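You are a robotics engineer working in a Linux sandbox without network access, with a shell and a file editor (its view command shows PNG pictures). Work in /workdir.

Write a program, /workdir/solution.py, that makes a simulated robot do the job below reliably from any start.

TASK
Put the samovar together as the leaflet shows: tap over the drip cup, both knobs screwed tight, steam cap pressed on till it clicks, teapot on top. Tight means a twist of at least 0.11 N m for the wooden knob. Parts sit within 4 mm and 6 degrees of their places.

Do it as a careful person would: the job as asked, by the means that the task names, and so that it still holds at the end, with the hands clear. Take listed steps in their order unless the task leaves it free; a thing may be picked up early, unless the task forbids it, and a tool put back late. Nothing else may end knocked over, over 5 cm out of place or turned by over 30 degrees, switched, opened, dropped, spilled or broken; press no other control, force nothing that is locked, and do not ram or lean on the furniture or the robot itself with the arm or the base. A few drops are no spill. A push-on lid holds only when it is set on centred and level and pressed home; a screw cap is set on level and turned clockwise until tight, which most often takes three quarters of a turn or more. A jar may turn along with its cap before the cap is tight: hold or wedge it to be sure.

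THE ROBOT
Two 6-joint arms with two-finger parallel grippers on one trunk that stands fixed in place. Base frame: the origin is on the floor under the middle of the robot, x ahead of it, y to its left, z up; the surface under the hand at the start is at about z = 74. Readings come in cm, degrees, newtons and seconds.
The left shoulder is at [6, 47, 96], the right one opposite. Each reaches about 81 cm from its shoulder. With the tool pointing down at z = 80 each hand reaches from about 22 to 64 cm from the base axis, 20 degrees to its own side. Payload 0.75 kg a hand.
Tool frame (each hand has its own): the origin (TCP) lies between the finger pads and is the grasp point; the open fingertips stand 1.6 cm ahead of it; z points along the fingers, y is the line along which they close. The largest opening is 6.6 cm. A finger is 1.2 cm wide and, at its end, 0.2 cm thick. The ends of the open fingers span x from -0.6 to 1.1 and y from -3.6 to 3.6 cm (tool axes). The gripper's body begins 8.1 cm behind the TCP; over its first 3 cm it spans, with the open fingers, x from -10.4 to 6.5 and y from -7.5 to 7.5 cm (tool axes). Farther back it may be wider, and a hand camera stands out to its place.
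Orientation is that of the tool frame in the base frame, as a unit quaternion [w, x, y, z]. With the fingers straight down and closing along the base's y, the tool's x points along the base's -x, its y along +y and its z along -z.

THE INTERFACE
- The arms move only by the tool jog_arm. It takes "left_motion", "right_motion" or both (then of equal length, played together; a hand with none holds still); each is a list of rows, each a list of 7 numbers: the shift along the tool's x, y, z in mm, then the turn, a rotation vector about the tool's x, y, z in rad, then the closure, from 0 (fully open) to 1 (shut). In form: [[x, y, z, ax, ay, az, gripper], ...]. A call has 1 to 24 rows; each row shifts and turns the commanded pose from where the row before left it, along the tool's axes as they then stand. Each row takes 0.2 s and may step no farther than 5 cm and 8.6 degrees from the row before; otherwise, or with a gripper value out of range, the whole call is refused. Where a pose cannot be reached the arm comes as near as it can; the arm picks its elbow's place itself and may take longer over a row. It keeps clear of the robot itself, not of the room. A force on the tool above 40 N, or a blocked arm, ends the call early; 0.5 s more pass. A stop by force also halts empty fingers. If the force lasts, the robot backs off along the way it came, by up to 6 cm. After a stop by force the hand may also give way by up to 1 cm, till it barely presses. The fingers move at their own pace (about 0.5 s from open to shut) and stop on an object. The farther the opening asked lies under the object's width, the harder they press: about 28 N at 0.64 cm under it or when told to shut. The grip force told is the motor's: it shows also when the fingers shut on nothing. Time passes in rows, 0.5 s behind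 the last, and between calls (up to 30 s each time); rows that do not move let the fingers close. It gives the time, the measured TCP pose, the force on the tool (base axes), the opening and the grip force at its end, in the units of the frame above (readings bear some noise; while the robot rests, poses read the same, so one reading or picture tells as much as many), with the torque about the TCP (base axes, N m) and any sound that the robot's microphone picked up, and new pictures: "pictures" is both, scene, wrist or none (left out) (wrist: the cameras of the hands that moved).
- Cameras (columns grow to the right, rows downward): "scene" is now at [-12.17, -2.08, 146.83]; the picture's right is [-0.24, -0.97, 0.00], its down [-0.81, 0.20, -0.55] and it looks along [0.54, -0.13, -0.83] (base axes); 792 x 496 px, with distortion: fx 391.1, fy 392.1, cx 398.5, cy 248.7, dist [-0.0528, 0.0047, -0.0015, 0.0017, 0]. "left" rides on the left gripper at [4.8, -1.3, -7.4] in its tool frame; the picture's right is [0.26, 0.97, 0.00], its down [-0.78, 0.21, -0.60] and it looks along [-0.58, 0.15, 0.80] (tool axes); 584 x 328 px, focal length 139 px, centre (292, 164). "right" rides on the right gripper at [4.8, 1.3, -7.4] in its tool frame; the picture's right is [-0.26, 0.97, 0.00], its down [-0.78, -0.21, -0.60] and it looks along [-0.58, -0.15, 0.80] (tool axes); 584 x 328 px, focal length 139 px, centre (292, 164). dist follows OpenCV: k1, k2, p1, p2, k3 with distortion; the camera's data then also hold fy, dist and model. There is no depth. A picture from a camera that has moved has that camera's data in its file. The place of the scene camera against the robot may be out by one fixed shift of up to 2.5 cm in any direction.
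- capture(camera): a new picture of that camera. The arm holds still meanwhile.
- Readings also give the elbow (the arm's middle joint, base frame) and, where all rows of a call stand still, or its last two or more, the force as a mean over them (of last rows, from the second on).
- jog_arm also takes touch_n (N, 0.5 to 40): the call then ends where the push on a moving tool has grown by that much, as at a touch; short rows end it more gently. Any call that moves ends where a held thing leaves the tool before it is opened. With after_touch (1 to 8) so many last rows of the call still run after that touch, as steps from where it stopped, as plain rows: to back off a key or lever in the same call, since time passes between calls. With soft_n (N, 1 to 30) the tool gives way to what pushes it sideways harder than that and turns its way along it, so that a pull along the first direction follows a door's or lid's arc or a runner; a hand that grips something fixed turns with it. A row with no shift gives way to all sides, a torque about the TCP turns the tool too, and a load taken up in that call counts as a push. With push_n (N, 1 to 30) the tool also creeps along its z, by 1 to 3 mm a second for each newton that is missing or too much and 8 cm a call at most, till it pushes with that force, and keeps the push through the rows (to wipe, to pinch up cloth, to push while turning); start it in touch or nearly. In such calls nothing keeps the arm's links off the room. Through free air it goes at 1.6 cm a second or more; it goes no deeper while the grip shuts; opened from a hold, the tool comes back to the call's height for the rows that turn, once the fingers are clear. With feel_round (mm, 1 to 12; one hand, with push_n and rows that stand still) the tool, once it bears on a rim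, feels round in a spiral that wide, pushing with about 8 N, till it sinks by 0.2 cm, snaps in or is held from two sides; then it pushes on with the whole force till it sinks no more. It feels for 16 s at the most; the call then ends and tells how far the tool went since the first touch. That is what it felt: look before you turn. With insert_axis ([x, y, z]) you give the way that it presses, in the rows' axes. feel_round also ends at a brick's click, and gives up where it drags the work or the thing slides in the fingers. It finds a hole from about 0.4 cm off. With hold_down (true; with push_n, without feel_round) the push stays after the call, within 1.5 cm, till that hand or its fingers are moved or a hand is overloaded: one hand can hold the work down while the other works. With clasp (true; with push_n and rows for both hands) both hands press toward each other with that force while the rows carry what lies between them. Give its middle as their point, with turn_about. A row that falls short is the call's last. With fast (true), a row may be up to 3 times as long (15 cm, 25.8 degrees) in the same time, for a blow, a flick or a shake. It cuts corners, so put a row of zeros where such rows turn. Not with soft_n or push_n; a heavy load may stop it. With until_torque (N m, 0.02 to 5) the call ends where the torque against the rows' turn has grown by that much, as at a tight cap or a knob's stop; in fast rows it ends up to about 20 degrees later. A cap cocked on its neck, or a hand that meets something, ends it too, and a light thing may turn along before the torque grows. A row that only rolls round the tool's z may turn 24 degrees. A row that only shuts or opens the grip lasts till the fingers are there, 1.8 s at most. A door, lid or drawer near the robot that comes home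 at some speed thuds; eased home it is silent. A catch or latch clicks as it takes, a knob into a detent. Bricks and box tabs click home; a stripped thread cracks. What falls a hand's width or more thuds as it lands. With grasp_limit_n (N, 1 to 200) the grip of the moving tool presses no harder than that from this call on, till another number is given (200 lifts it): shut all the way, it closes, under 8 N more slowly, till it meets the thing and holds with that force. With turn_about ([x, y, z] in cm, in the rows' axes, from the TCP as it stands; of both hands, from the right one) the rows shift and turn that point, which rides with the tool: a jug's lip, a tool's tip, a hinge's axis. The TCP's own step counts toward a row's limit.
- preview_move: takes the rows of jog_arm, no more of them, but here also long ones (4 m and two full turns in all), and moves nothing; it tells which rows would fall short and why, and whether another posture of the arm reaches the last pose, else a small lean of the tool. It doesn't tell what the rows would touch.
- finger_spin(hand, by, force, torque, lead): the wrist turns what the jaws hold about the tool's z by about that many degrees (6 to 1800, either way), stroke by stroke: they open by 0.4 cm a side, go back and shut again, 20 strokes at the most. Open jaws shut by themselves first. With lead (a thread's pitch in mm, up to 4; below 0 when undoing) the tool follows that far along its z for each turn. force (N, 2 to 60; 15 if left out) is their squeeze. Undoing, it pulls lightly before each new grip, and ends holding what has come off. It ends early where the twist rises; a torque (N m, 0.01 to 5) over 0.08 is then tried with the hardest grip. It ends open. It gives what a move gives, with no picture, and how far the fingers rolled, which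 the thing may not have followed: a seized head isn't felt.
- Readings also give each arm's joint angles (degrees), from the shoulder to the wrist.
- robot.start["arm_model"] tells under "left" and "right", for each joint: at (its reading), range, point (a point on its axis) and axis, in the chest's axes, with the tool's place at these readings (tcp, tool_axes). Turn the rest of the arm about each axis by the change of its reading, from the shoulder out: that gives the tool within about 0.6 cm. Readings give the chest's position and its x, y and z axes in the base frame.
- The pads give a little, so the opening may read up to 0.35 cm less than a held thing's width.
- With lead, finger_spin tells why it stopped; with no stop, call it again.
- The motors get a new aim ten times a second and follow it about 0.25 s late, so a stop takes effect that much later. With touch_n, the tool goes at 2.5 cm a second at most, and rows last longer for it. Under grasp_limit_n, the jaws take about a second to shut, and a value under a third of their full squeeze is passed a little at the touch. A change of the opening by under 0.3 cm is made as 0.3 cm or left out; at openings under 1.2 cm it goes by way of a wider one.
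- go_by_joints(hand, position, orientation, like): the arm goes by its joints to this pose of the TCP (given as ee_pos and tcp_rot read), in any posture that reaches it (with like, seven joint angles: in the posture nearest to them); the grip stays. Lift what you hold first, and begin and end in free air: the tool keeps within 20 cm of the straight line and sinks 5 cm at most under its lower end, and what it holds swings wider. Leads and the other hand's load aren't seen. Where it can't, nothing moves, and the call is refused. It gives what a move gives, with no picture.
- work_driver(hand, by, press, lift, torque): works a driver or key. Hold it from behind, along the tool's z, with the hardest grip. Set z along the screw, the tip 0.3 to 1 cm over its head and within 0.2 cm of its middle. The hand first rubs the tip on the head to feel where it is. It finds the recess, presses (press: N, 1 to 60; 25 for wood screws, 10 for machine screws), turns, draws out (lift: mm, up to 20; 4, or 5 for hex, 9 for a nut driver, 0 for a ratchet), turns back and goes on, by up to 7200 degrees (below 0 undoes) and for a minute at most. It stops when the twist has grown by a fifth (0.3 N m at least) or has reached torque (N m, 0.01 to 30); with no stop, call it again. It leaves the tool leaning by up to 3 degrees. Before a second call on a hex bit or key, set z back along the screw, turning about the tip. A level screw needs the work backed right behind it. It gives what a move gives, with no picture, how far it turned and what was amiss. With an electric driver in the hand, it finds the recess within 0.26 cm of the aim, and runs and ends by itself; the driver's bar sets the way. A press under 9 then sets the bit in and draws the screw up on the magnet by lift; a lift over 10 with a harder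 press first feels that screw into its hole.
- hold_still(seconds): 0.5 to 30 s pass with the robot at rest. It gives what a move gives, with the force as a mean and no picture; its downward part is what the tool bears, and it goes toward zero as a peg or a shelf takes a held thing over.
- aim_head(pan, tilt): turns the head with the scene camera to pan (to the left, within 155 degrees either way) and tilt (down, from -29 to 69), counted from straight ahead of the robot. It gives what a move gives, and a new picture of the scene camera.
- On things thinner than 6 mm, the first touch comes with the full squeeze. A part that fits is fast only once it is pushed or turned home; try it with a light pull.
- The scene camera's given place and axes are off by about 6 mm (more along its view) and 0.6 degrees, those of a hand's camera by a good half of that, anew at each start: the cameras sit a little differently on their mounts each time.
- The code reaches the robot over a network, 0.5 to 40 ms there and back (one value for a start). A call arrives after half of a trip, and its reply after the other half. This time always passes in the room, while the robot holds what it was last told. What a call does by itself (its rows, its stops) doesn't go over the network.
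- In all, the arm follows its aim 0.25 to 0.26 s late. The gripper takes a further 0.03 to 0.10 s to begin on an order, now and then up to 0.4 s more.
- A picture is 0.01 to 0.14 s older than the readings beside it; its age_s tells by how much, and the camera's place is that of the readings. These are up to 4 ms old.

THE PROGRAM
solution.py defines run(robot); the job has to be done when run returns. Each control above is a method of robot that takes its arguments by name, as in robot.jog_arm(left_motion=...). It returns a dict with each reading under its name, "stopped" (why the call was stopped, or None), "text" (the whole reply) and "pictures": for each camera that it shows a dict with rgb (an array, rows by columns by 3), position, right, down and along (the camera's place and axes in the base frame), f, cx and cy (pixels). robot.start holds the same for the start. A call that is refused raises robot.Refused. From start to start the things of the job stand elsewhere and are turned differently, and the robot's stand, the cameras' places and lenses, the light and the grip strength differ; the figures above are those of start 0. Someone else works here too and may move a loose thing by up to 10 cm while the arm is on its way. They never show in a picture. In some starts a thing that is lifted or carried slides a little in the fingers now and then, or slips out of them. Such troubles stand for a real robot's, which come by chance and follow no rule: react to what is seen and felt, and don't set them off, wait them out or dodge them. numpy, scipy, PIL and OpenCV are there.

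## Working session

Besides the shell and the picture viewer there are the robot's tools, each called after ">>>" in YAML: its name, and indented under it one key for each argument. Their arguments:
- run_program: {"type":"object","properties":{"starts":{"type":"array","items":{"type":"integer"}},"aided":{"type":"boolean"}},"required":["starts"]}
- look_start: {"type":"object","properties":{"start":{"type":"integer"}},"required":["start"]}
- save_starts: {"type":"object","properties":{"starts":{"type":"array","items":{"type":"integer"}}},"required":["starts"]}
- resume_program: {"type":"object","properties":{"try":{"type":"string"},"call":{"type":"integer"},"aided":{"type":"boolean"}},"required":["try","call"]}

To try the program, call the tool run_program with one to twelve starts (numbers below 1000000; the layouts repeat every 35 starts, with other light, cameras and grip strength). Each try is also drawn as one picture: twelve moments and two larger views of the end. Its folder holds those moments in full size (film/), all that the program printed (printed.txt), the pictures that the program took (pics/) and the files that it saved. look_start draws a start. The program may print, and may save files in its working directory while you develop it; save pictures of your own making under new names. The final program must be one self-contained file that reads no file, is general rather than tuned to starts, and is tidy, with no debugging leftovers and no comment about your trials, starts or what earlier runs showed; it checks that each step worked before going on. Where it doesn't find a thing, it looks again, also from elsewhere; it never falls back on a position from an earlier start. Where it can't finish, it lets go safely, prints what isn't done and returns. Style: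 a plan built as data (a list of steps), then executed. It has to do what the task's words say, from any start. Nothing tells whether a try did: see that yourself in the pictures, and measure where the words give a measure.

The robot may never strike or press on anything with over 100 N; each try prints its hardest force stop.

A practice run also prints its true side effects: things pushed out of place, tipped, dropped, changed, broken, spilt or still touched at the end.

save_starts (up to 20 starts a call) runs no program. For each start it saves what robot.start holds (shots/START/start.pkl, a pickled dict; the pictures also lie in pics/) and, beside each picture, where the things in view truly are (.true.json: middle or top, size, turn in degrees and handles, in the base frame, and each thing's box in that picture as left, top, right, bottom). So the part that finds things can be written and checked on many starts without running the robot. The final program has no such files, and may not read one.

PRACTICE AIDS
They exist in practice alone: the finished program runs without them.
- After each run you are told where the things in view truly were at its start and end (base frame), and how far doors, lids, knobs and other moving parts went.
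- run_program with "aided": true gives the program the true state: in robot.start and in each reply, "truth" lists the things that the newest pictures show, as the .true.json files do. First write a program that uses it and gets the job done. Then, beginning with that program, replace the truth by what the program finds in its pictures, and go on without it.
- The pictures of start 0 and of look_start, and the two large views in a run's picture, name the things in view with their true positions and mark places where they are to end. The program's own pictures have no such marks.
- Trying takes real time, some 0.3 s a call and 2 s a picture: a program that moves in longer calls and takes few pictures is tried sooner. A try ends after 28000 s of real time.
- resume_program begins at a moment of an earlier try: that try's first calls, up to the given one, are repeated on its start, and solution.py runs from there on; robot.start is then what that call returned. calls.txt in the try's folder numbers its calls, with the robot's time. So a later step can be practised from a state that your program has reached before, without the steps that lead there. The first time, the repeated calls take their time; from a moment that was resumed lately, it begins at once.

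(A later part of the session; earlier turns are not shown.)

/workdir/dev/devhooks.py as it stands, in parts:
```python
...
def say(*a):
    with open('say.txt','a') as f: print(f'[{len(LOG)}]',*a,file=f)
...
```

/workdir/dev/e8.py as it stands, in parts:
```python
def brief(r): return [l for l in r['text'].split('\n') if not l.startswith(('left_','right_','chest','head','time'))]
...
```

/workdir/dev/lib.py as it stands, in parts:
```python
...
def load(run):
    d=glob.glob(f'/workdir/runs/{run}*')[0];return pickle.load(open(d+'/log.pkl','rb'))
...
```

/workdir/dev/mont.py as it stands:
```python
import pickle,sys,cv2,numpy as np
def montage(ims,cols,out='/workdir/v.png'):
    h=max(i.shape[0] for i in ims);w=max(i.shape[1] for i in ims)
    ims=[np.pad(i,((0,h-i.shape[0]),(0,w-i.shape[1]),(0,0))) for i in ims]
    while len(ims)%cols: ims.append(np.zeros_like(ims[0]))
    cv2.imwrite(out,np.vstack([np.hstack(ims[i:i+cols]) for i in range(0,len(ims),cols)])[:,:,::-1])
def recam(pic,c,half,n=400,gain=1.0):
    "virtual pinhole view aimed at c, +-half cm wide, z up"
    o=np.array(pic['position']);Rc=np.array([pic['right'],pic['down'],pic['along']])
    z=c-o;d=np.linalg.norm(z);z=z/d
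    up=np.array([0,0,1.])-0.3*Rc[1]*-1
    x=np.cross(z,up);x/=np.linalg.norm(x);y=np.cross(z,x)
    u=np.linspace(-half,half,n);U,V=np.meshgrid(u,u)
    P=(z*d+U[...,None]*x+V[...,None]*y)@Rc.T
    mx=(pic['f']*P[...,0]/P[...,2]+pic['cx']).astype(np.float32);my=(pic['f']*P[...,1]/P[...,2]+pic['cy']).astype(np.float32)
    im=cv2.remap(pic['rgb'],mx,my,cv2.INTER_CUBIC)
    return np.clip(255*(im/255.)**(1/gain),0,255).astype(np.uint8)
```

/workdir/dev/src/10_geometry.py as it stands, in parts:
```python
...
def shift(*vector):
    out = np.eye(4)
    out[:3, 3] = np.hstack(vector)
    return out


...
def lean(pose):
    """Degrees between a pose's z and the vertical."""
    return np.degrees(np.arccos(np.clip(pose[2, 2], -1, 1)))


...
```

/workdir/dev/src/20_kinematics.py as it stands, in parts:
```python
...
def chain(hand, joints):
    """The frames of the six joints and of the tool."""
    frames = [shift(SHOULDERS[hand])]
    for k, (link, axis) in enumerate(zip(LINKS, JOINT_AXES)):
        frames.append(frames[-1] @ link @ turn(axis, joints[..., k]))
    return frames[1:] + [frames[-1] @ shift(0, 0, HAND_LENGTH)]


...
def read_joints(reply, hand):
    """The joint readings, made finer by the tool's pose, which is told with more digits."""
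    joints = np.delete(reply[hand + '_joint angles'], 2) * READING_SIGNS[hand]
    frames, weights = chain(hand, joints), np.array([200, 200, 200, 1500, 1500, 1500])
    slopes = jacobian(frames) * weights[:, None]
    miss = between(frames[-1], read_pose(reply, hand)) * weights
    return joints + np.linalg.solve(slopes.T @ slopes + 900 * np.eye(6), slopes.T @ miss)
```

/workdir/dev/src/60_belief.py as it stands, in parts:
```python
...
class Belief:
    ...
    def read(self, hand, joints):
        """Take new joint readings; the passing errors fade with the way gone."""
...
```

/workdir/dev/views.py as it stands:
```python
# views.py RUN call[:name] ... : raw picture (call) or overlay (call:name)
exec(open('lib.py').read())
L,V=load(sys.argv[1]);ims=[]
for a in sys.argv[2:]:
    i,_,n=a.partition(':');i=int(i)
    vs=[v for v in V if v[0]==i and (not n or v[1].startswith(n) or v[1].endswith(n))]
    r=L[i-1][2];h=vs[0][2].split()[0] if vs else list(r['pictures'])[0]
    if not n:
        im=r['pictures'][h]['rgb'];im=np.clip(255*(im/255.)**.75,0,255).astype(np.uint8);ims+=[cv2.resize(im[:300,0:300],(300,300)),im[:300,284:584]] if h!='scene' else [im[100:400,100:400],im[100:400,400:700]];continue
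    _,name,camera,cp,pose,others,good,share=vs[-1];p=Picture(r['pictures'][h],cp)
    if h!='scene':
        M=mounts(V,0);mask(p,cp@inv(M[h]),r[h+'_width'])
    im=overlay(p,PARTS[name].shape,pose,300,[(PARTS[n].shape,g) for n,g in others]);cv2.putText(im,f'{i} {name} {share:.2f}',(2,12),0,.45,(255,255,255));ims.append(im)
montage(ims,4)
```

>>> run_program:
  starts: [70,73,77,86]
  aided: true

```text
start 70: the program ran to its end; ended at 428 s after 235 calls; force stops 0; side effects: none; picture: runs/023_start70/film.png
truly, at the start (base frame, cm): samovar foot middle [43.6, -3.5, 77.1], turned -94.0 degrees; ash pan middle [33.3, -17.0, 75.0], turned 45.0 degrees; iron grate middle [34.0, -26.5, 75.4], turned -90.0 degrees; samovar urn middle [64.2, 21.4, 82.9], turned 72.0 degrees; ring lid middle [49.3, -22.4, 75.7], turned -106.0 degrees; samovar crown middle [54.1, -45.6, 76.2], turned -54.0 degrees; small teapot middle [36.0, -52.8, 77.9], turned -168.0 degrees; small teapot lid middle [24.9, -34.7, 75.6], turned 122.0 degrees; tap key middle [39.6, 27.8, 77.1], turned 54.0 degrees; wooden knob middle [33.3, 9.0, 75.2], turned 133.0 degrees; wooden knob middle [26.3, -10.9, 75.2], turned 72.0 degrees; steam cap middle [62.4, -2.8, 75.0], turned 96.0 degrees; key block middle [30.0, 31.0, 75.1], turned -90.0 degrees
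truly, at the end (base frame, cm): samovar foot middle [30.0, -2.3, 77.1], turned -83.0 degrees; ash pan middle [33.3, -17.0, 75.0], turned 45.0 degrees; iron grate middle [34.0, -26.5, 75.4], turned -90.0 degrees; samovar urn middle [55.7, 32.3, 82.9], turned 2.0 degrees; ring lid middle [49.3, -22.4, 75.7], turned -106.0 degrees; samovar crown middle [54.1, -45.6, 76.2], turned -54.0 degrees; small teapot middle [36.0, -52.8, 77.9], turned -168.0 degrees; small teapot lid middle [24.9, -34.7, 75.6], turned 122.0 degrees; tap key middle [39.6, 27.8, 77.1], turned 54.0 degrees; wooden knob middle [47.0, 21.4, 75.8], turned -127.0 degrees; wooden knob middle [30.3, -42.5, 75.8], turned 32.0 degrees; steam cap middle [62.4, -2.8, 75.0], turned 96.0 degrees; key block middle [30.0, 31.0, 75.1], turned -90.0 degrees
Not done: ash pan, grate, urn, tap key, ring lid, first knob, second knob, steam cap, crown, teapot, teapot lid

start 73: the program ran to its end; ended at 313 s after 181 calls; force stops 0; side effects: none; picture: runs/023_start73/film.png
truly, at the start (base frame, cm): samovar foot middle [46.6, -2.3, 77.1], turned -112.0 degrees; ash pan middle [39.5, -17.6, 75.0], turned -112.0 degrees; iron grate middle [36.6, -27.4, 75.4], turned 103.0 degrees; samovar urn middle [60.1, 28.1, 82.9], turned -149.0 degrees; ring lid middle [54.3, -26.5, 75.7], turned 95.0 degrees; samovar crown middle [53.2, -44.4, 76.2], turned -100.0 degrees; small teapot middle [38.5, -47.0, 77.9], turned -74.0 degrees; small teapot lid middle [27.2, -16.3, 75.6], turned 125.0 degrees; tap key middle [36.4, 11.7, 77.1], turned -43.0 degrees; wooden knob middle [33.6, 21.5, 75.2], turned 122.0 degrees; wooden knob middle [28.7, 18.6, 75.2], turned 63.0 degrees; steam cap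 middle [29.6, -4.7, 75.0], turned -16.0 degrees; key block middle [30.0, 31.0, 75.1], turned -90.0 degrees; leaflet middle [78.5, -33.8, 87.3], turned -93.0 degrees
truly, at the end (base frame, cm): samovar foot middle [29.0, 11.3, 77.1], turned -128.0 degrees; ash pan middle [39.5, -17.6, 75.0], turned -112.0 degrees; iron grate middle [36.6, -27.4, 75.4], turned 103.0 degrees; samovar urn middle [60.1, 28.1, 82.9], turned -149.0 degrees; ring lid middle [54.3, -26.5, 75.7], turned 95.0 degrees; samovar crown middle [53.2, -44.4, 76.2], turned -100.0 degrees; small teapot middle [38.5, -47.0, 77.9], turned -74.0 degrees; small teapot lid middle [27.2, -16.3, 75.6], turned 125.0 degrees; tap key middle [43.4, 30.5, 77.1], turned -104.0 degrees; wooden knob middle [36.6, 45.9, 75.8], turned 43.0 degrees; wooden knob middle [48.2, 45.5, 75.8], turned 67.0 degrees; steam cap middle [29.6, -4.7, 75.0], turned -16.0 degrees; key block middle [30.0, 31.0, 75.1], turned -90.0 degrees
Not done: ash pan, grate, urn, tap key, ring lid, first knob, second knob, steam cap, crown, teapot, teapot lid

start 77: the program ran to its end; ended at 348 s after 188 calls; force stops 0; side effects: none; picture: runs/023_start77/film.png
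truly, at the start (base frame, cm): samovar foot middle [41.2, 2.4, 77.1], turned -82.0 degrees; ash pan middle [62.0, 2.9, 75.0], turned 79.0 degrees; iron grate middle [36.2, -19.1, 75.4], turned 154.0 degrees; samovar urn middle [50.9, 27.4, 82.9], turned -176.0 degrees; ring lid middle [52.4, -17.2, 75.7], turned -104.0 degrees; samovar crown middle [51.2, -36.5, 76.2], turned -123.0 degrees; small teapot middle [36.3, -41.8, 77.9], turned 112.0 degrees; small teapot lid middle [30.5, -28.4, 75.6], turned 5.0 degrees; tap key middle [42.5, 46.3, 77.1], turned -52.0 degrees; wooden knob middle [28.2, 26.7, 75.2], turned 52.0 degrees; wooden knob middle [33.8, -10.9, 75.2], turned 12.0 degrees; steam cap middle [29.9, 21.0, 75.0], turned 130.0 degrees; key block middle [30.0, 36.0, 75.1], turned -90.0 degrees
truly, at the end (base frame, cm): samovar foot middle [30.6, -0.7, 77.1], turned -82.0 degrees; ash pan middle [60.0, 43.2, 75.0], turned 45.0 degrees; iron grate middle [36.2, -19.1, 75.4], turned 154.0 degrees; samovar urn middle [50.9, 27.4, 82.9], turned -176.0 degrees; ring lid middle [52.4, -17.2, 75.7], turned -104.0 degrees; samovar crown middle [51.2, -36.5, 76.2], turned -123.0 degrees; small teapot middle [36.3, -41.8, 77.9], turned 112.0 degrees; small teapot lid middle [30.5, -28.4, 75.6], turned 5.0 degrees; tap key middle [42.5, 46.3, 77.1], turned -52.0 degrees; wooden knob middle [25.5, -17.8, 75.8], turned 82.0 degrees; wooden knob middle [47.9, 54.8, 75.8], turned 111.0 degrees; steam cap middle [29.9, 21.0, 75.0], turned 130.0 degrees; key block middle [30.0, 36.0, 75.1], turned -90.0 degrees
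Not done: ash pan, grate, urn, tap key, ring lid, first knob, second knob, steam cap, crown, teapot, teapot lid

start 86: the program ran to its end; ended at 333 s after 183 calls; force stops 0; side effects: none; picture: runs/023_start86/film.png
truly, at the start (base frame, cm): samovar foot middle [44.7, 4.9, 77.1], turned -91.0 degrees; ash pan middle [29.8, -11.9, 75.0], turned 64.0 degrees; iron grate middle [33.0, -23.6, 75.4], turned -79.0 degrees; samovar urn middle [54.6, 34.2, 82.9], turned -122.0 degrees; ring lid middle [51.1, -11.7, 75.7], turned -96.0 degrees; samovar crown middle [58.1, -36.7, 76.2], turned 130.0 degrees; small teapot middle [37.4, -41.2, 77.9], turned -22.0 degrees; small teapot lid middle [45.4, -26.5, 75.6], turned -139.0 degrees; tap key middle [31.8, 18.4, 77.1], turned 83.0 degrees; wooden knob middle [27.0, 12.8, 75.2], turned 16.0 degrees; wooden knob middle [25.3, -3.3, 75.2], turned -80.0 degrees; steam cap middle [38.3, -11.0, 75.0], turned -104.0 degrees; key block middle [30.0, 41.0, 75.1], turned -90.0 degrees
truly, at the end (base frame, cm): samovar foot middle [31.8, -1.4, 77.1], turned -84.0 degrees; ash pan middle [29.8, -11.9, 75.0], turned 64.0 degrees; iron grate middle [33.0, -23.6, 75.4], turned -79.0 degrees; samovar urn middle [54.6, 34.2, 82.9], turned -122.0 degrees; ring lid middle [56.3, -18.6, 75.7], turned -94.0 degrees; samovar crown middle [58.1, -36.7, 76.2], turned 130.0 degrees; small teapot middle [37.4, -41.2, 77.9], turned -22.0 degrees; small teapot lid middle [45.4, -26.5, 75.6], turned -139.0 degrees; tap key middle [31.8, 18.4, 77.1], turned 83.0 degrees; wooden knob middle [40.8, 50.9, 75.8], turned 58.0 degrees; wooden knob middle [51.6, -49.2, 75.8], turned -94.0 degrees; steam cap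 middle [48.8, -33.4, 75.0], turned -145.0 degrees; key block middle [30.0, 41.0, 75.1], turned -90.0 degrees
Not done: ash pan, grate, urn, tap key, ring lid, first knob, second knob, steam cap, crown, teapot, teapot lid
```

```bash
cd /workdir/dev; cat > brief.sh <<'E'
#!/bin/bash
# brief.sh RUN [extra pattern]: key lines of each start of a run
for d in /workdir/runs/$1*; do echo "== $(basename $d)"; grep -E "TROUBLE|STOPPED|VANISHED|UNSEEN|Error|SOUND${2:+|$2}" $d/say.txt | sed -E 's/TRUE z \[[^]]*\] //; s/ +/ /g; s/\[ /[/g' | cut -c1-${3:-150}; done
E
chmod +x brief.sh; ./brief.sh 023 "LEG|SLIDE|dragged" 135; for s in 70 73; do grep -E "go_by|capture" ../runs/023_start$s/calls.txt | head -8 | tr '\n' ';'; echo; done
```

```text
== 023_start70
[13] LEG ash pan right cost 1.5 True [33.54 -16.82 73.99] -> [37. 0. 76.2] yaw -125 lean 0 tilt 0
[13] LEG grate right cost 0.7 True [34.24 -26.32 74.01] -> [37. 0. 78.4] yaw -95 lean 0 tilt 10
[13] LEG urn left cost 8.8 False [61.19 22.48 74.01] -> [54.74 40.72 74. ] yaw 1 lean 0 tilt 40
[32] UNSEEN in hand urn
[34] UNSEEN in hand urn
[54] LEG urn left cost 1.1 True [55.02 40.53 74.01] -> [37. 0. 79.4] yaw -95 lean 0 tilt 30
[54] LEG tap key left cost 1.7 True [40.27 27.65 74. ] -> [24.79 0.98 83.55] yaw -95 lean 0 tilt 0
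[54] LEG ring lid right cost 1.3 True [49.56 -22.38 74. ] -> [37. 0. 91.8] yaw -95 lean 0 tilt 10
[54] LEG first knob right cost 12.2 False [26.03 -12.56 75.26] -> [43.46 -42.25 75.26] yaw -58 lean 92 tilt 2
[81] LEG first knob right cost 7.4 False [43.37 -42.26 75.25] -> [31.05 -42.49 74. ] yaw -154 lean 0 tilt 45
[94] UNSEEN in hand first knob
[110] LEG first knob right cost 0.7 True [30.96 -42.44 73.99] -> [36.5 -6.18 92.8 ] yaw -95 lean 0 tilt 0
[110] LEG second knob left cost 11.4 False [35.13 7.65 75.28] -> [29.47 19.76 75.28] yaw 152 lean 92 tilt 2
[145] LEG second knob left cost 6.9 False [29.07 19.98 75.27] -> [47.92 21.55 74. ] yaw 42 lean 0 tilt 55
[173] LEG second knob left cost 0.4 True [47.89 21.46 73.99] -> [37.5 6.18 92.8 ] yaw -20 lean 0 tilt 0
[173] LEG steam cap right cost 5.5 True [62.89 -2.74 74. ] -> [31.22 0.46 92.8 ] yaw -65 lean 0 tilt 48
[173] LEG crown right cost 0.5 True [54.62 -45.44 74. ] -> [37. 0. 95.2] yaw 115 lean 0 tilt 10
[173] LEG teapot right cost 1.4 True [36.74 -52.61 74.01] -> [37. 0. 98.39] yaw -95 lean 0 tilt 30
[173] LEG teapot lid right cost 1.4 True [25.5 -34.65 74.01] -> [37. 0. 105.69] yaw -125 lean 0 tilt 30
[173] SLIDE foot right cost 0.3 True [49.97 -3.91 74.01] yaw -94 -> [37. 0. 74.01] yaw -95 tilt 20
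[199] dragged [-0.77 0.1 -0. -0.01 -0.07 10.57] c [29.8, -0.6, 77.1] tilt 0 yaw -84.0 belief-err [0.56 0.08 0.01]
[199] LEG ash pan right cost 1.4 True [33.91 -16.9 73.98] -> [37. -2. 76.2] yaw -129 lean 0 tilt 0
[199] LEG grate right cost 0.7 True [34.63 -26.4 74.05] -> [37. -2. 78.4] yaw -114 lean 0 tilt 0
[199] LEG urn left cost 1.6 True [55. 40.73 74.01] -> [37. -2. 79.4] yaw -84 lean 0 tilt 30
[199] LEG tap key left cost 1.7 True [40.29 27.87 74.02] -> [24.82 -3.29 83.55] yaw -84 lean 0 tilt 0
[199] LEG ring lid right cost 1.1 True [49.87 -22.27 74.02] -> [37. -2. 91.8] yaw -84 lean 0 tilt 10
[199] LEG first knob right cost 0.7 True [30.98 -42.45 73.99] -> [37.65 -8.17 92.8 ] yaw 66 lean 0 tilt 0
[199] LEG second knob left cost 0.5 True [47.89 21.49 73.99] -> [36.35 4.17 92.8 ] yaw 6 lean 0 tilt 0
[199] LEG steam cap right cost 5.6 True [62.91 -2.74 73.99] -> [31.23 -2.61 92.8 ] yaw -69 lean 0 tilt 48
[199] LEG crown right cost 0.5 True [54.61 -45.42 74. ] -> [37. -2. 95.2] yaw 111 lean 0 tilt 10
[199] LEG teapot right cost 1.0 True [36.74 -52.61 74. ] -> [37. -2. 98.39] yaw -84 lean 0 tilt 20
[199] LEG teapot lid right cost 1.3 True [25.49 -34.65 74.01] -> [37. -2. 105.69] yaw 171 lean 0 tilt 30
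[199] SLIDE foot right cost 0.1 True [36.23 0.1 74.01] yaw -84 -> [37. -2. 74.01] yaw -84 tilt 0
[216] dragged [-0.56 0.91 0. -0.1 -0.13 0.57] c [30.0, -1.9, 77.1] tilt 0 yaw -83.0 belief-err [0.59 0.09 0.01]
[216] LEG ash pan right cost 1.4 True [33.91 -16.9 73.98] -> [37. -2. 76.2] yaw -128 lean 0 tilt 0
[216] LEG grate right cost 0.7 True [34.62 -26.4 74.05] -> [37. -2. 78.4] yaw -113 lean 0 tilt 0
[216] LEG urn left cost 1.6 True [55. 40.73 74.01] -> [37. -2. 79.4] yaw -83 lean 0 tilt 30
[216] LEG tap key left cost 1.7 True [40.29 27.88 74.02] -> [24.83 -3.41 83.55] yaw -83 lean 0 tilt 0
[216] LEG ring lid right cost 1.1 True [49.87 -22.26 74.01] -> [37. -2. 91.8] yaw -83 lean 0 tilt 10
[216] LEG first knob right cost 0.7 True [30.98 -42.44 73.99] -> [37.71 -8.16 92.8 ] yaw 37 lean 0 tilt 0
[216] LEG second knob left cost 0.5 True [47.89 21.5 73.99] -> [36.29 4.16 92.8 ] yaw -8 lean 0 tilt 0
[216] LEG steam cap right cost 5.5 True [62.9 -2.74 73.99] -> [31.24 -2.67 92.8 ] yaw -68 lean 0 tilt 48
[216] LEG crown right cost 0.5 True [54.6 -45.41 74. ] -> [37. -2. 95.2] yaw 112 lean 0 tilt 10
[216] LEG teapot right cost 1.0 True [36.73 -52.6 74. ] -> [37. -2. 98.39] yaw -83 lean 0 tilt 20
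[216] LEG teapot lid right cost 1.3 True [25.49 -34.64 74.01] -> [37. -2. 105.69] yaw 172 lean 0 tilt 30
[216] SLIDE foot right cost 0.1 True [36.44 -1.09 74.01] yaw -83 -> [37. -2. 74.01] yaw -83 tilt 0
[233] dragged [-0.56 0.58 0. -0.08 -0.09 0.52] c [30.0, -2.3, 77.1] tilt 0 yaw -83.0 belief-err [0.58 0.16 0.01]
== 023_start73
[13] LEG ash pan right cost 2.3 True [39.34 -18.02 73.99] -> [34. 8. 76.2] yaw -68 lean 0 tilt 8
[13] LEG grate right cost 1.1 True [36.47 -27.82 74.01] -> [34. 8. 78.4] yaw -83 lean 0 tilt 10
[13] LEG urn left cost 3.4 True [62.05 24.46 73.99] -> [34. 8. 79.4] yaw -128 lean 0 tilt 40
[13] LEG tap key left cost 6.1 False [36.34 11.28 74. ] -> [43.17 30.44 74. ] yaw 76 lean 0 tilt 0
[40] LEG tap key left cost 1.7 True [43.45 30.3 74. ] -> [24.31 15.5 83.55] yaw 52 lean 0 tilt 0
[40] LEG ring lid right cost 1.8 True [54.05 -26.83 74. ] -> [34. 8. 91.8] yaw -128 lean 0 tilt 30
[40] LEG first knob left cost 11.4 False [27.83 16.67 75.26] -> [42.29 38.32 75.26] yaw -126 lean 92 tilt 2
[69] LEG first knob left cost 6.6 False [42.07 38.41 75.25] -> [48.29 45.12 74. ] yaw -102 lean 0 tilt 55
[97] LEG first knob left cost 0.4 True [48.41 45.25 73.99] -> [30.2 3.1 92.8] yaw 22 lean 0 tilt 0
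[97] LEG second knob left cost 11.2 False [34.62 19.81 75.25] -> [38.74 23.75 75.25] yaw 91 lean 92 tilt 2
[127] LEG second knob left cost 6.7 False [38.95 23.66 75.24] -> [37.03 45.95 74. ] yaw -128 lean 0 tilt 45
[157] LEG second knob left cost 0.5 True [36.72 45.87 73.99] -> [37.8 12.9 92.8] yaw -128 lean 0 tilt 0
[157] LEG steam cap right cost 4.0 True [29.58 -4.87 73.97] -> [29.41 11.55 92.8 ] yaw -98 lean 0 tilt 40
[157] LEG crown right cost 1.1 True [52.85 -44.48 74. ] -> [34. 8. 95.2] yaw 157 lean 0 tilt 30
[157] LEG teapot right cost 1.5 True [38.21 -46.98 74. ] -> [34. 8. 98.39] yaw -128 lean 0 tilt 40
[157] LEG teapot lid right cost 2.0 True [27.11 -16.48 74.04] -> [34. 8. 105.69] yaw -83 lean 0 tilt 40
[157] SLIDE foot right cost 0.3 True [51.96 -4.73 73.99] yaw -113 -> [34. 8. 73.99] yaw -128 tilt 20
[179] dragged [-0.37 -0.39 0. 0.05 0.01 -0.23] c [29.0, 11.3, 77.1] tilt 0 yaw -128.0 belief-err [-0.02 -0.05 -0.01]
== 023_start77
[13] LEG grate right cost 0.7 True [36.36 -18.76 74. ] -> [37. 0. 78.4] yaw 128 lean 0 tilt 10
[13] LEG urn left cost 2.3 True [51.77 23.78 74.01] -> [37. 0. 79.4] yaw -82 lean 0 tilt 30
[13] LEG tap key left cost 1.7 True [43.35 46.6 74. ] -> [24.87 -1.71 83.55] yaw -82 lean 0 tilt 0
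[13] LEG ring lid right cost 1.3 True [52.52 -17.08 74.01] -> [37. 0. 91.8] yaw -82 lean 0 tilt 10
[13] LEG first knob left cost 9.9 False [27.55 25.53 75.26] -> [25.6 -17.6 74. ] yaw -98 lean 0 tilt 55
[47] LEG first knob right cost 0.5 True [25.42 -17.67 73.96] -> [37.87 -6.14 92.8 ] yaw 8 lean 0 tilt 0
[47] LEG second knob left cost 12.8 False [31.85 -10.93 75.26] -> [48.1 53.95 75.26] yaw -167 lean 92 tilt 2
[80] LEG second knob left cost 6.5 False [48.02 53.88 75.25] -> [48.15 54.85 74. ] yaw -57 lean 0 tilt 45
[112] LEG second knob left cost 0.4 True [48.11 54.88 73.99] -> [36.13 6.14 92.8 ] yaw -82 lean 0 tilt 0
[112] LEG steam cap left cost 2.1 True [29.93 20.92 73.99] -> [31.26 -0.81 92.8 ] yaw 68 lean 0 tilt 0
[112] LEG crown right cost 0.5 True [50.88 -36.4 74. ] -> [37. 0. 95.2] yaw 128 lean 0 tilt 10
[112] LEG teapot right cost 0.8 True [36.03 -41.56 74. ] -> [37. 0. 98.39] yaw -82 lean 0 tilt 30
[112] LEG teapot lid right cost 1.5 True [30.33 -28.24 74.04] -> [37. 0. 105.69] yaw -172 lean 0 tilt 30
[112] SLIDE foot left cost 0.2 True [47.03 3.22 73.98] yaw -82 -> [37. 0. 73.98] yaw -82 tilt 10
[132] dragged [-0.84 -0.11 -0.01 -0.03 0. 0.46] c [30.4, -1.0, 77.1] tilt 0 yaw -81.0 belief-err [-0.06 -0.04 -0.03]
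[132] LEG ash pan left cost 10.0 False [61.87 2.9 74.01] -> [59.96 42.91 74. ] yaw -34 lean 0 tilt 40
[163] LEG ash pan left cost 1.7 True [60. 43.23 74.01] -> [37. 0. 76.2] yaw -6 lean 0 tilt 0
[163] LEG grate right cost 0.7 True [36.12 -19.08 74.06] -> [37. 0. 78.4] yaw -96 lean 0 tilt 10
[163] LEG urn left cost 2.1 True [51.37 23.63 74.01] -> [37. 0. 79.4] yaw -81 lean 0 tilt 30
[163] LEG tap key left cost 1.7 True [42.62 46.25 74.05] -> [24.88 -1.81 83.55] yaw -81 lean 0 tilt 0
[163] LEG ring lid right cost 1.3 True [52.28 -17.3 73.99] -> [37. 0. 91.8] yaw -81 lean 0 tilt 10
[163] LEG first knob right cost 0.5 True [25.4 -17.79 73.95] -> [37.92 -6.13 92.8 ] yaw -6 lean 0 tilt 0
[163] LEG second knob left cost 0.4 True [48.13 54.84 73.99] -> [36.08 6.13 92.8 ] yaw -81 lean 0 tilt 0
[163] LEG steam cap left cost 2.1 True [29.94 20.89 73.99] -> [31.26 -0.86 92.8 ] yaw 69 lean 0 tilt 0
[163] LEG crown right cost 0.5 True [50.85 -36.44 74. ] -> [37. 0. 95.2] yaw 129 lean 0 tilt 10
[163] LEG teapot right cost 0.8 True [36. -41.59 73.99] -> [37. 0. 98.39] yaw -81 lean 0 tilt 30
[163] LEG teapot lid right cost 1.5 True [30.3 -28.26 74.05] -> [37. 0. 105.69] yaw -171 lean 0 tilt 30
[163] SLIDE foot left cost 0.1 True [36.19 -0.13 73.97] yaw -82 -> [37. 0. 73.97] yaw -81 tilt 0
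[186] dragged [-0.59 0.1 -0.01 0.17 -0.08 -0.72] c [30.6, -0.7, 77.1] tilt 0 yaw -82.0 belief-err [-0.03 -0.02 -0.04]
== 023_start86
[13] LEG ash pan right cost 1.8 True [29.97 -10.86 74. ] -> [38. 0. 76.2] yaw -151 lean 0 tilt 0
[13] LEG grate right cost 0.7 True [33.33 -22.44 74. ] -> [38. 0. 78.4] yaw 134 lean 0 tilt 10
[13] LEG urn left cost 1.7 True [57.94 33.37 74. ] -> [38. 0. 79.4] yaw -91 lean 0 tilt 30
[13] LEG tap key left cost 2.3 True [31.96 19.41 74. ] -> [25.75 0.12 83.55] yaw -91 lean 0 tilt 10
[13] LEG ring lid right cost 6.8 False [51.36 -10.54 74. ] -> [56.24 -17.72 74. ] yaw -94 lean 0 tilt 20
[41] LEG ring lid right cost 1.3 True [56.33 -17.66 74. ] -> [38. 0. 91.8] yaw -91 lean 0 tilt 20
[41] LEG first knob right cost 8.4 False [24.93 -0.86 75.26] -> [51.92 -48.13 74. ] yaw 85 lean 0 tilt 55
[71] LEG first knob right cost 0.4 True [51.95 -48.16 74. ] -> [37.94 -6.2 92.8 ] yaw 74 lean 0 tilt 0
[71] LEG second knob left cost 11.4 False [25.15 12.92 75.26] -> [48.1 53.95 75.26] yaw -72 lean 92 tilt 2
[99] LEG second knob left cost 6.5 False [48.53 53.79 75.26] -> [41.2 51.11 74. ] yaw -130 lean 0 tilt 45
[128] LEG second knob left cost 0.5 True [40.92 51.22 73.99] -> [38.06 6.2 92.8 ] yaw 59 lean 0 tilt 0
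[128] LEG steam cap right cost 6.7 False [38.36 -10.49 74. ] -> [48.93 -32.94 74. ] yaw -41 lean 0 tilt 0
[158] LEG steam cap right cost 1.8 True [48.86 -32.97 73.99] -> [32.2 0.06 92.8 ] yaw 14 lean 0 tilt 0
[158] LEG crown right cost 0.6 True [58.24 -36.25 73.95] -> [38. 0. 95.2] yaw 44 lean 0 tilt 10
[158] LEG teapot right cost 0.9 True [37.42 -40.65 74. ] -> [38. 0. 98.39] yaw -91 lean 0 tilt 30
[158] LEG teapot lid right cost 1.4 True [45.39 -26.11 74.06] -> [38. 0. 105.69] yaw -76 lean 0 tilt 30
[158] SLIDE foot left cost 0.3 True [50.63 5.13 74. ] yaw -91 -> [38. 0. 74.] yaw -91 tilt 10
[181] dragged [-0.3 -0.34 -0.01 0.05 0.02 6.78] c [31.8, -1.4, 77.1] tilt 0 yaw -84.0 belief-err [0.03 0.45 -0.01]
1 2.0 s go_by_joints;2 3.7 s go_by_joints;4 5.0 s capture;6 15.7 s capture;8 21.5 s capture;11 30.3 s capture;13 36.0 s capture;18 61.7 s capture;
1 1.6 s go_by_joints;2 3.2 s go_by_joints;4 4.4 s capture;6 15.6 s capture;8 21.2 s capture;11 29.9 s capture;13 35.8 s capture;18 56.6 s capture;
```

```bash
cd /workdir/dev; grep -E "^\[(1[4-9]|2[0-9]|3[0-9]|4[0-9]|5[0-9]|6[0-9])\]" ../runs/023_start70/say.txt | grep -E "spot urn|pick urn|in hand|placed urn|poke|down|width" | sed -E 's/TRUE z \[[^]]*\] //; s/ +/ /g; s/\[ /[/g' | cut -c1-190 | head -24;  grep -E "^\[9[0-4]\]" ../runs/023_start70/say.txt | grep -E "spot first|in hand" | sed -E 's/ +/ /g' | cut -c1-190; python3 views.py 023_start70 18:urn 32:urn 34:urn 54:urn 32 94:first\ knob
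```

```text
[18] spot urn ok d32 sh0.81 n293/303 sur8.6 [-0.22 -0.05 0.11] [0.2 0.1 3.7] true-fit [-0.39 0.14 -0.12] yaw 0 tilt 0
[20] spot urn ok d29 sh0.72 n305/307 sur2.0 [-0.13 -0.05 0. ] [-0.2 0.2 1. ] true-fit [-0.49 0.23 -0.01] yaw 1 tilt 0
[21] pick urn left miss [-0.03 0.01 -0.05 -0. 0. -0. ] [-30.25 32.18 83.33 35.07 33.17 131.28] c [64.2, 21.4, 82.9] tilt 0 yaw 72.0 belief-err [0.61 -0.19 0.01]
[23] width 4.81
[26] spot urn ok d26 sh0.61 n252/249 sur0.1 [0.02 -0.05 0.04] [-0.2 -0.5 0.5] true-fit [-0.53 0.31 -0.03] yaw 1 tilt 1
[26] in hand [0.08 0.05 0. 0.07 0.43 -0.38] c [64.1, 21.4, 85.8] tilt 1 yaw 72.0 belief-err [0.57 -0.29 0.05]
[32] spot urn BAD d26 sh0.11 n262/251 sur1.5 [-0.02 0.07 -0.2 ] [-1.4 -0.2 0. ] true-fit [-0.05 -1.46 1.09] yaw 1 tilt 17
[32] spot urn BAD d26 sh0.35 n276/251 sur7.9 [1.03 -2.64 0.07] [-3.8 -3.5 7.3] true-fit [-1.33 1.14 0.78] yaw -6 tilt 17
[32] UNSEEN in hand urn
[34] spot urn BAD d26 sh0.11 n265/251 sur1.7 [-0.07 0.05 -0.22] [-1.5 -0.1 0.3] true-fit [-0.13 -1.57 1.05] yaw 1 tilt 17
[34] spot urn BAD d26 sh0.38 n280/251 sur8.3 [1.01 -2.74 0.09] [-4.8 -3.2 6.8] true-fit [-1.2 1.23 0.74] yaw -6 tilt 17
[34] UNSEEN in hand urn
[45] poke (0, 0) True [0.25 -0.03 0.7 -0.15 -0.69 0.16] c [54.8, 35.5, 84.5] tilt 17 yaw 2.0 belief-err [0.32 1.39 -0.9 ]
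[50] down [0.34 -0.13 0.71 -0.72 -0.51 0.51]
[54] spot urn BAD d31 sh0.07 n311/314 sur5.7 [-0.73 -0.62 0.02] [0.2 0.1 -3.8] true-fit [1.3 -3.8 -0.03] yaw 5 tilt 0
[54] spot urn BAD d31 sh0.13 n313/313 sur3.7 [1.25 0.64 0.68] [0.2 -1.3 -14. ] true-fit [-0.7 -5.07 -0.69] yaw 15 tilt 0
[54] placed urn False [0.28 -0.19 0.01 -0. -0.01 0.53] c [55.7, 32.3, 82.9] tilt 0 yaw 2.0 belief-err [-0.55 4.43 0.01]
[65] width 3.53
[68] in hand [-0. 0.01 0.28 0.61 -0.14 -0.81] c [26.3, -10.9, 78.4] tilt 92 yaw 61.0 belief-err [0.91 -0.04 -0.21]
[94] spot first knob BAD d12 sh0.43 n38/38 sur0.7 [ 0.11 -0.16 -0.02] [0.5 0.3 0.8] true-fit [-2.83 0.17 0.11] yaw 120 tilt 93
[94] spot first knob BAD d12 sh0.48 n37/38 sur0.4 [ 0.16 -0.21 0.19] [-4.4 -2.8 2.4] true-fit [-2.88 0.22 -0.1 ] yaw 112 tilt 93
[94] UNSEEN in hand first knob
[94] in hand [ 0.08 -0.01 0.04 -0.03 -0.06 0.16] TRUE z [76.7, 79.7] c [41.8, -40.9, 78.2] tilt 93 yaw 54.0 belief-err [ 2.72 -0.01 -0.09]
```

View /workdir/v.png

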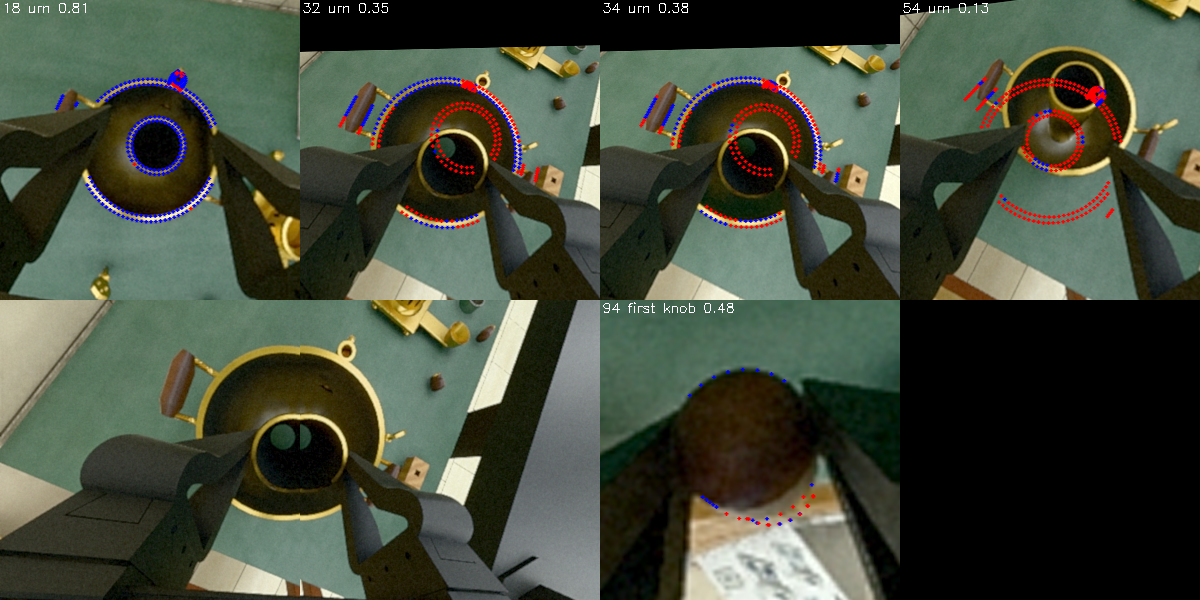

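```bash
cd /workdir/dev; python3 - <<'E'
exec(open('lib.py').read())
L,V=load('023_start70');q0=read_joints(L[24][2],'left');off=inv(chain('left',q0)[-1])@shift(chain('left',q0)[-1][:3,3]);prev=q0
for i in range(25,32):
    r=L[i][2];q=read_joints(r,'left')
    T=chain('left',np.linspace(prev,q,10))[-1]@off
    print(i+1,L[i][0],r['time'],q.round(0),'max lean',max(lean(t) for t in T).round(1),T[-1][:3,3].round(1),r['left_width'],r['left_grasp_force'],r['left_contact_force'],r.get('heard'));prev=q
E
```

```text
26 capture 70.7 [-30.  30.  81.  31.  38. 136.] max lean 0.0 [60.3 22.5 92.9] 4.81 32.1 [0.7, -0.3, -9.6] None
27 jog_arm 73.1 [-30.  28.  77.  27.  44. 141.] max lean 0.1 [60.4 22.4 96.9] 4.81 31.9 [1.6, -1.7, -9.0] None
28 jog_arm 78.4 [-18.  25.  75.   6.  58.  62.] max lean 49.9 [59.1 32.  96.8] 4.81 32.0 [3.2, -0.2, -8.4] None
29 jog_arm 83.7 [ -5.  22.  74. -15.  71. -16.] max lean 57.1 [56.5 37.5 99.3] 4.81 31.7 [3.9, -0.2, -7.1] None
30 jog_arm 89.0 [  7.  20.  72. -36.  85. -95.] max lean 48.5 [ 54.1  41.3 104.7] 4.81 31.9 [2.7, 0.2, -7.4] None
31 jog_arm 91.4 [  8.  26.  88. -41.  68. -79.] max lean 5.1 [53.9 41.2 91.9] 4.81 31.9 [-0.5, 0.6, -5.0] None
32 capture 91.4 [  8.  26.  88. -41.  68. -79.] max lean 4.4 [53.9 41.2 91.9] 4.81 31.9 [-0.5, 0.6, -5.0] None
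```

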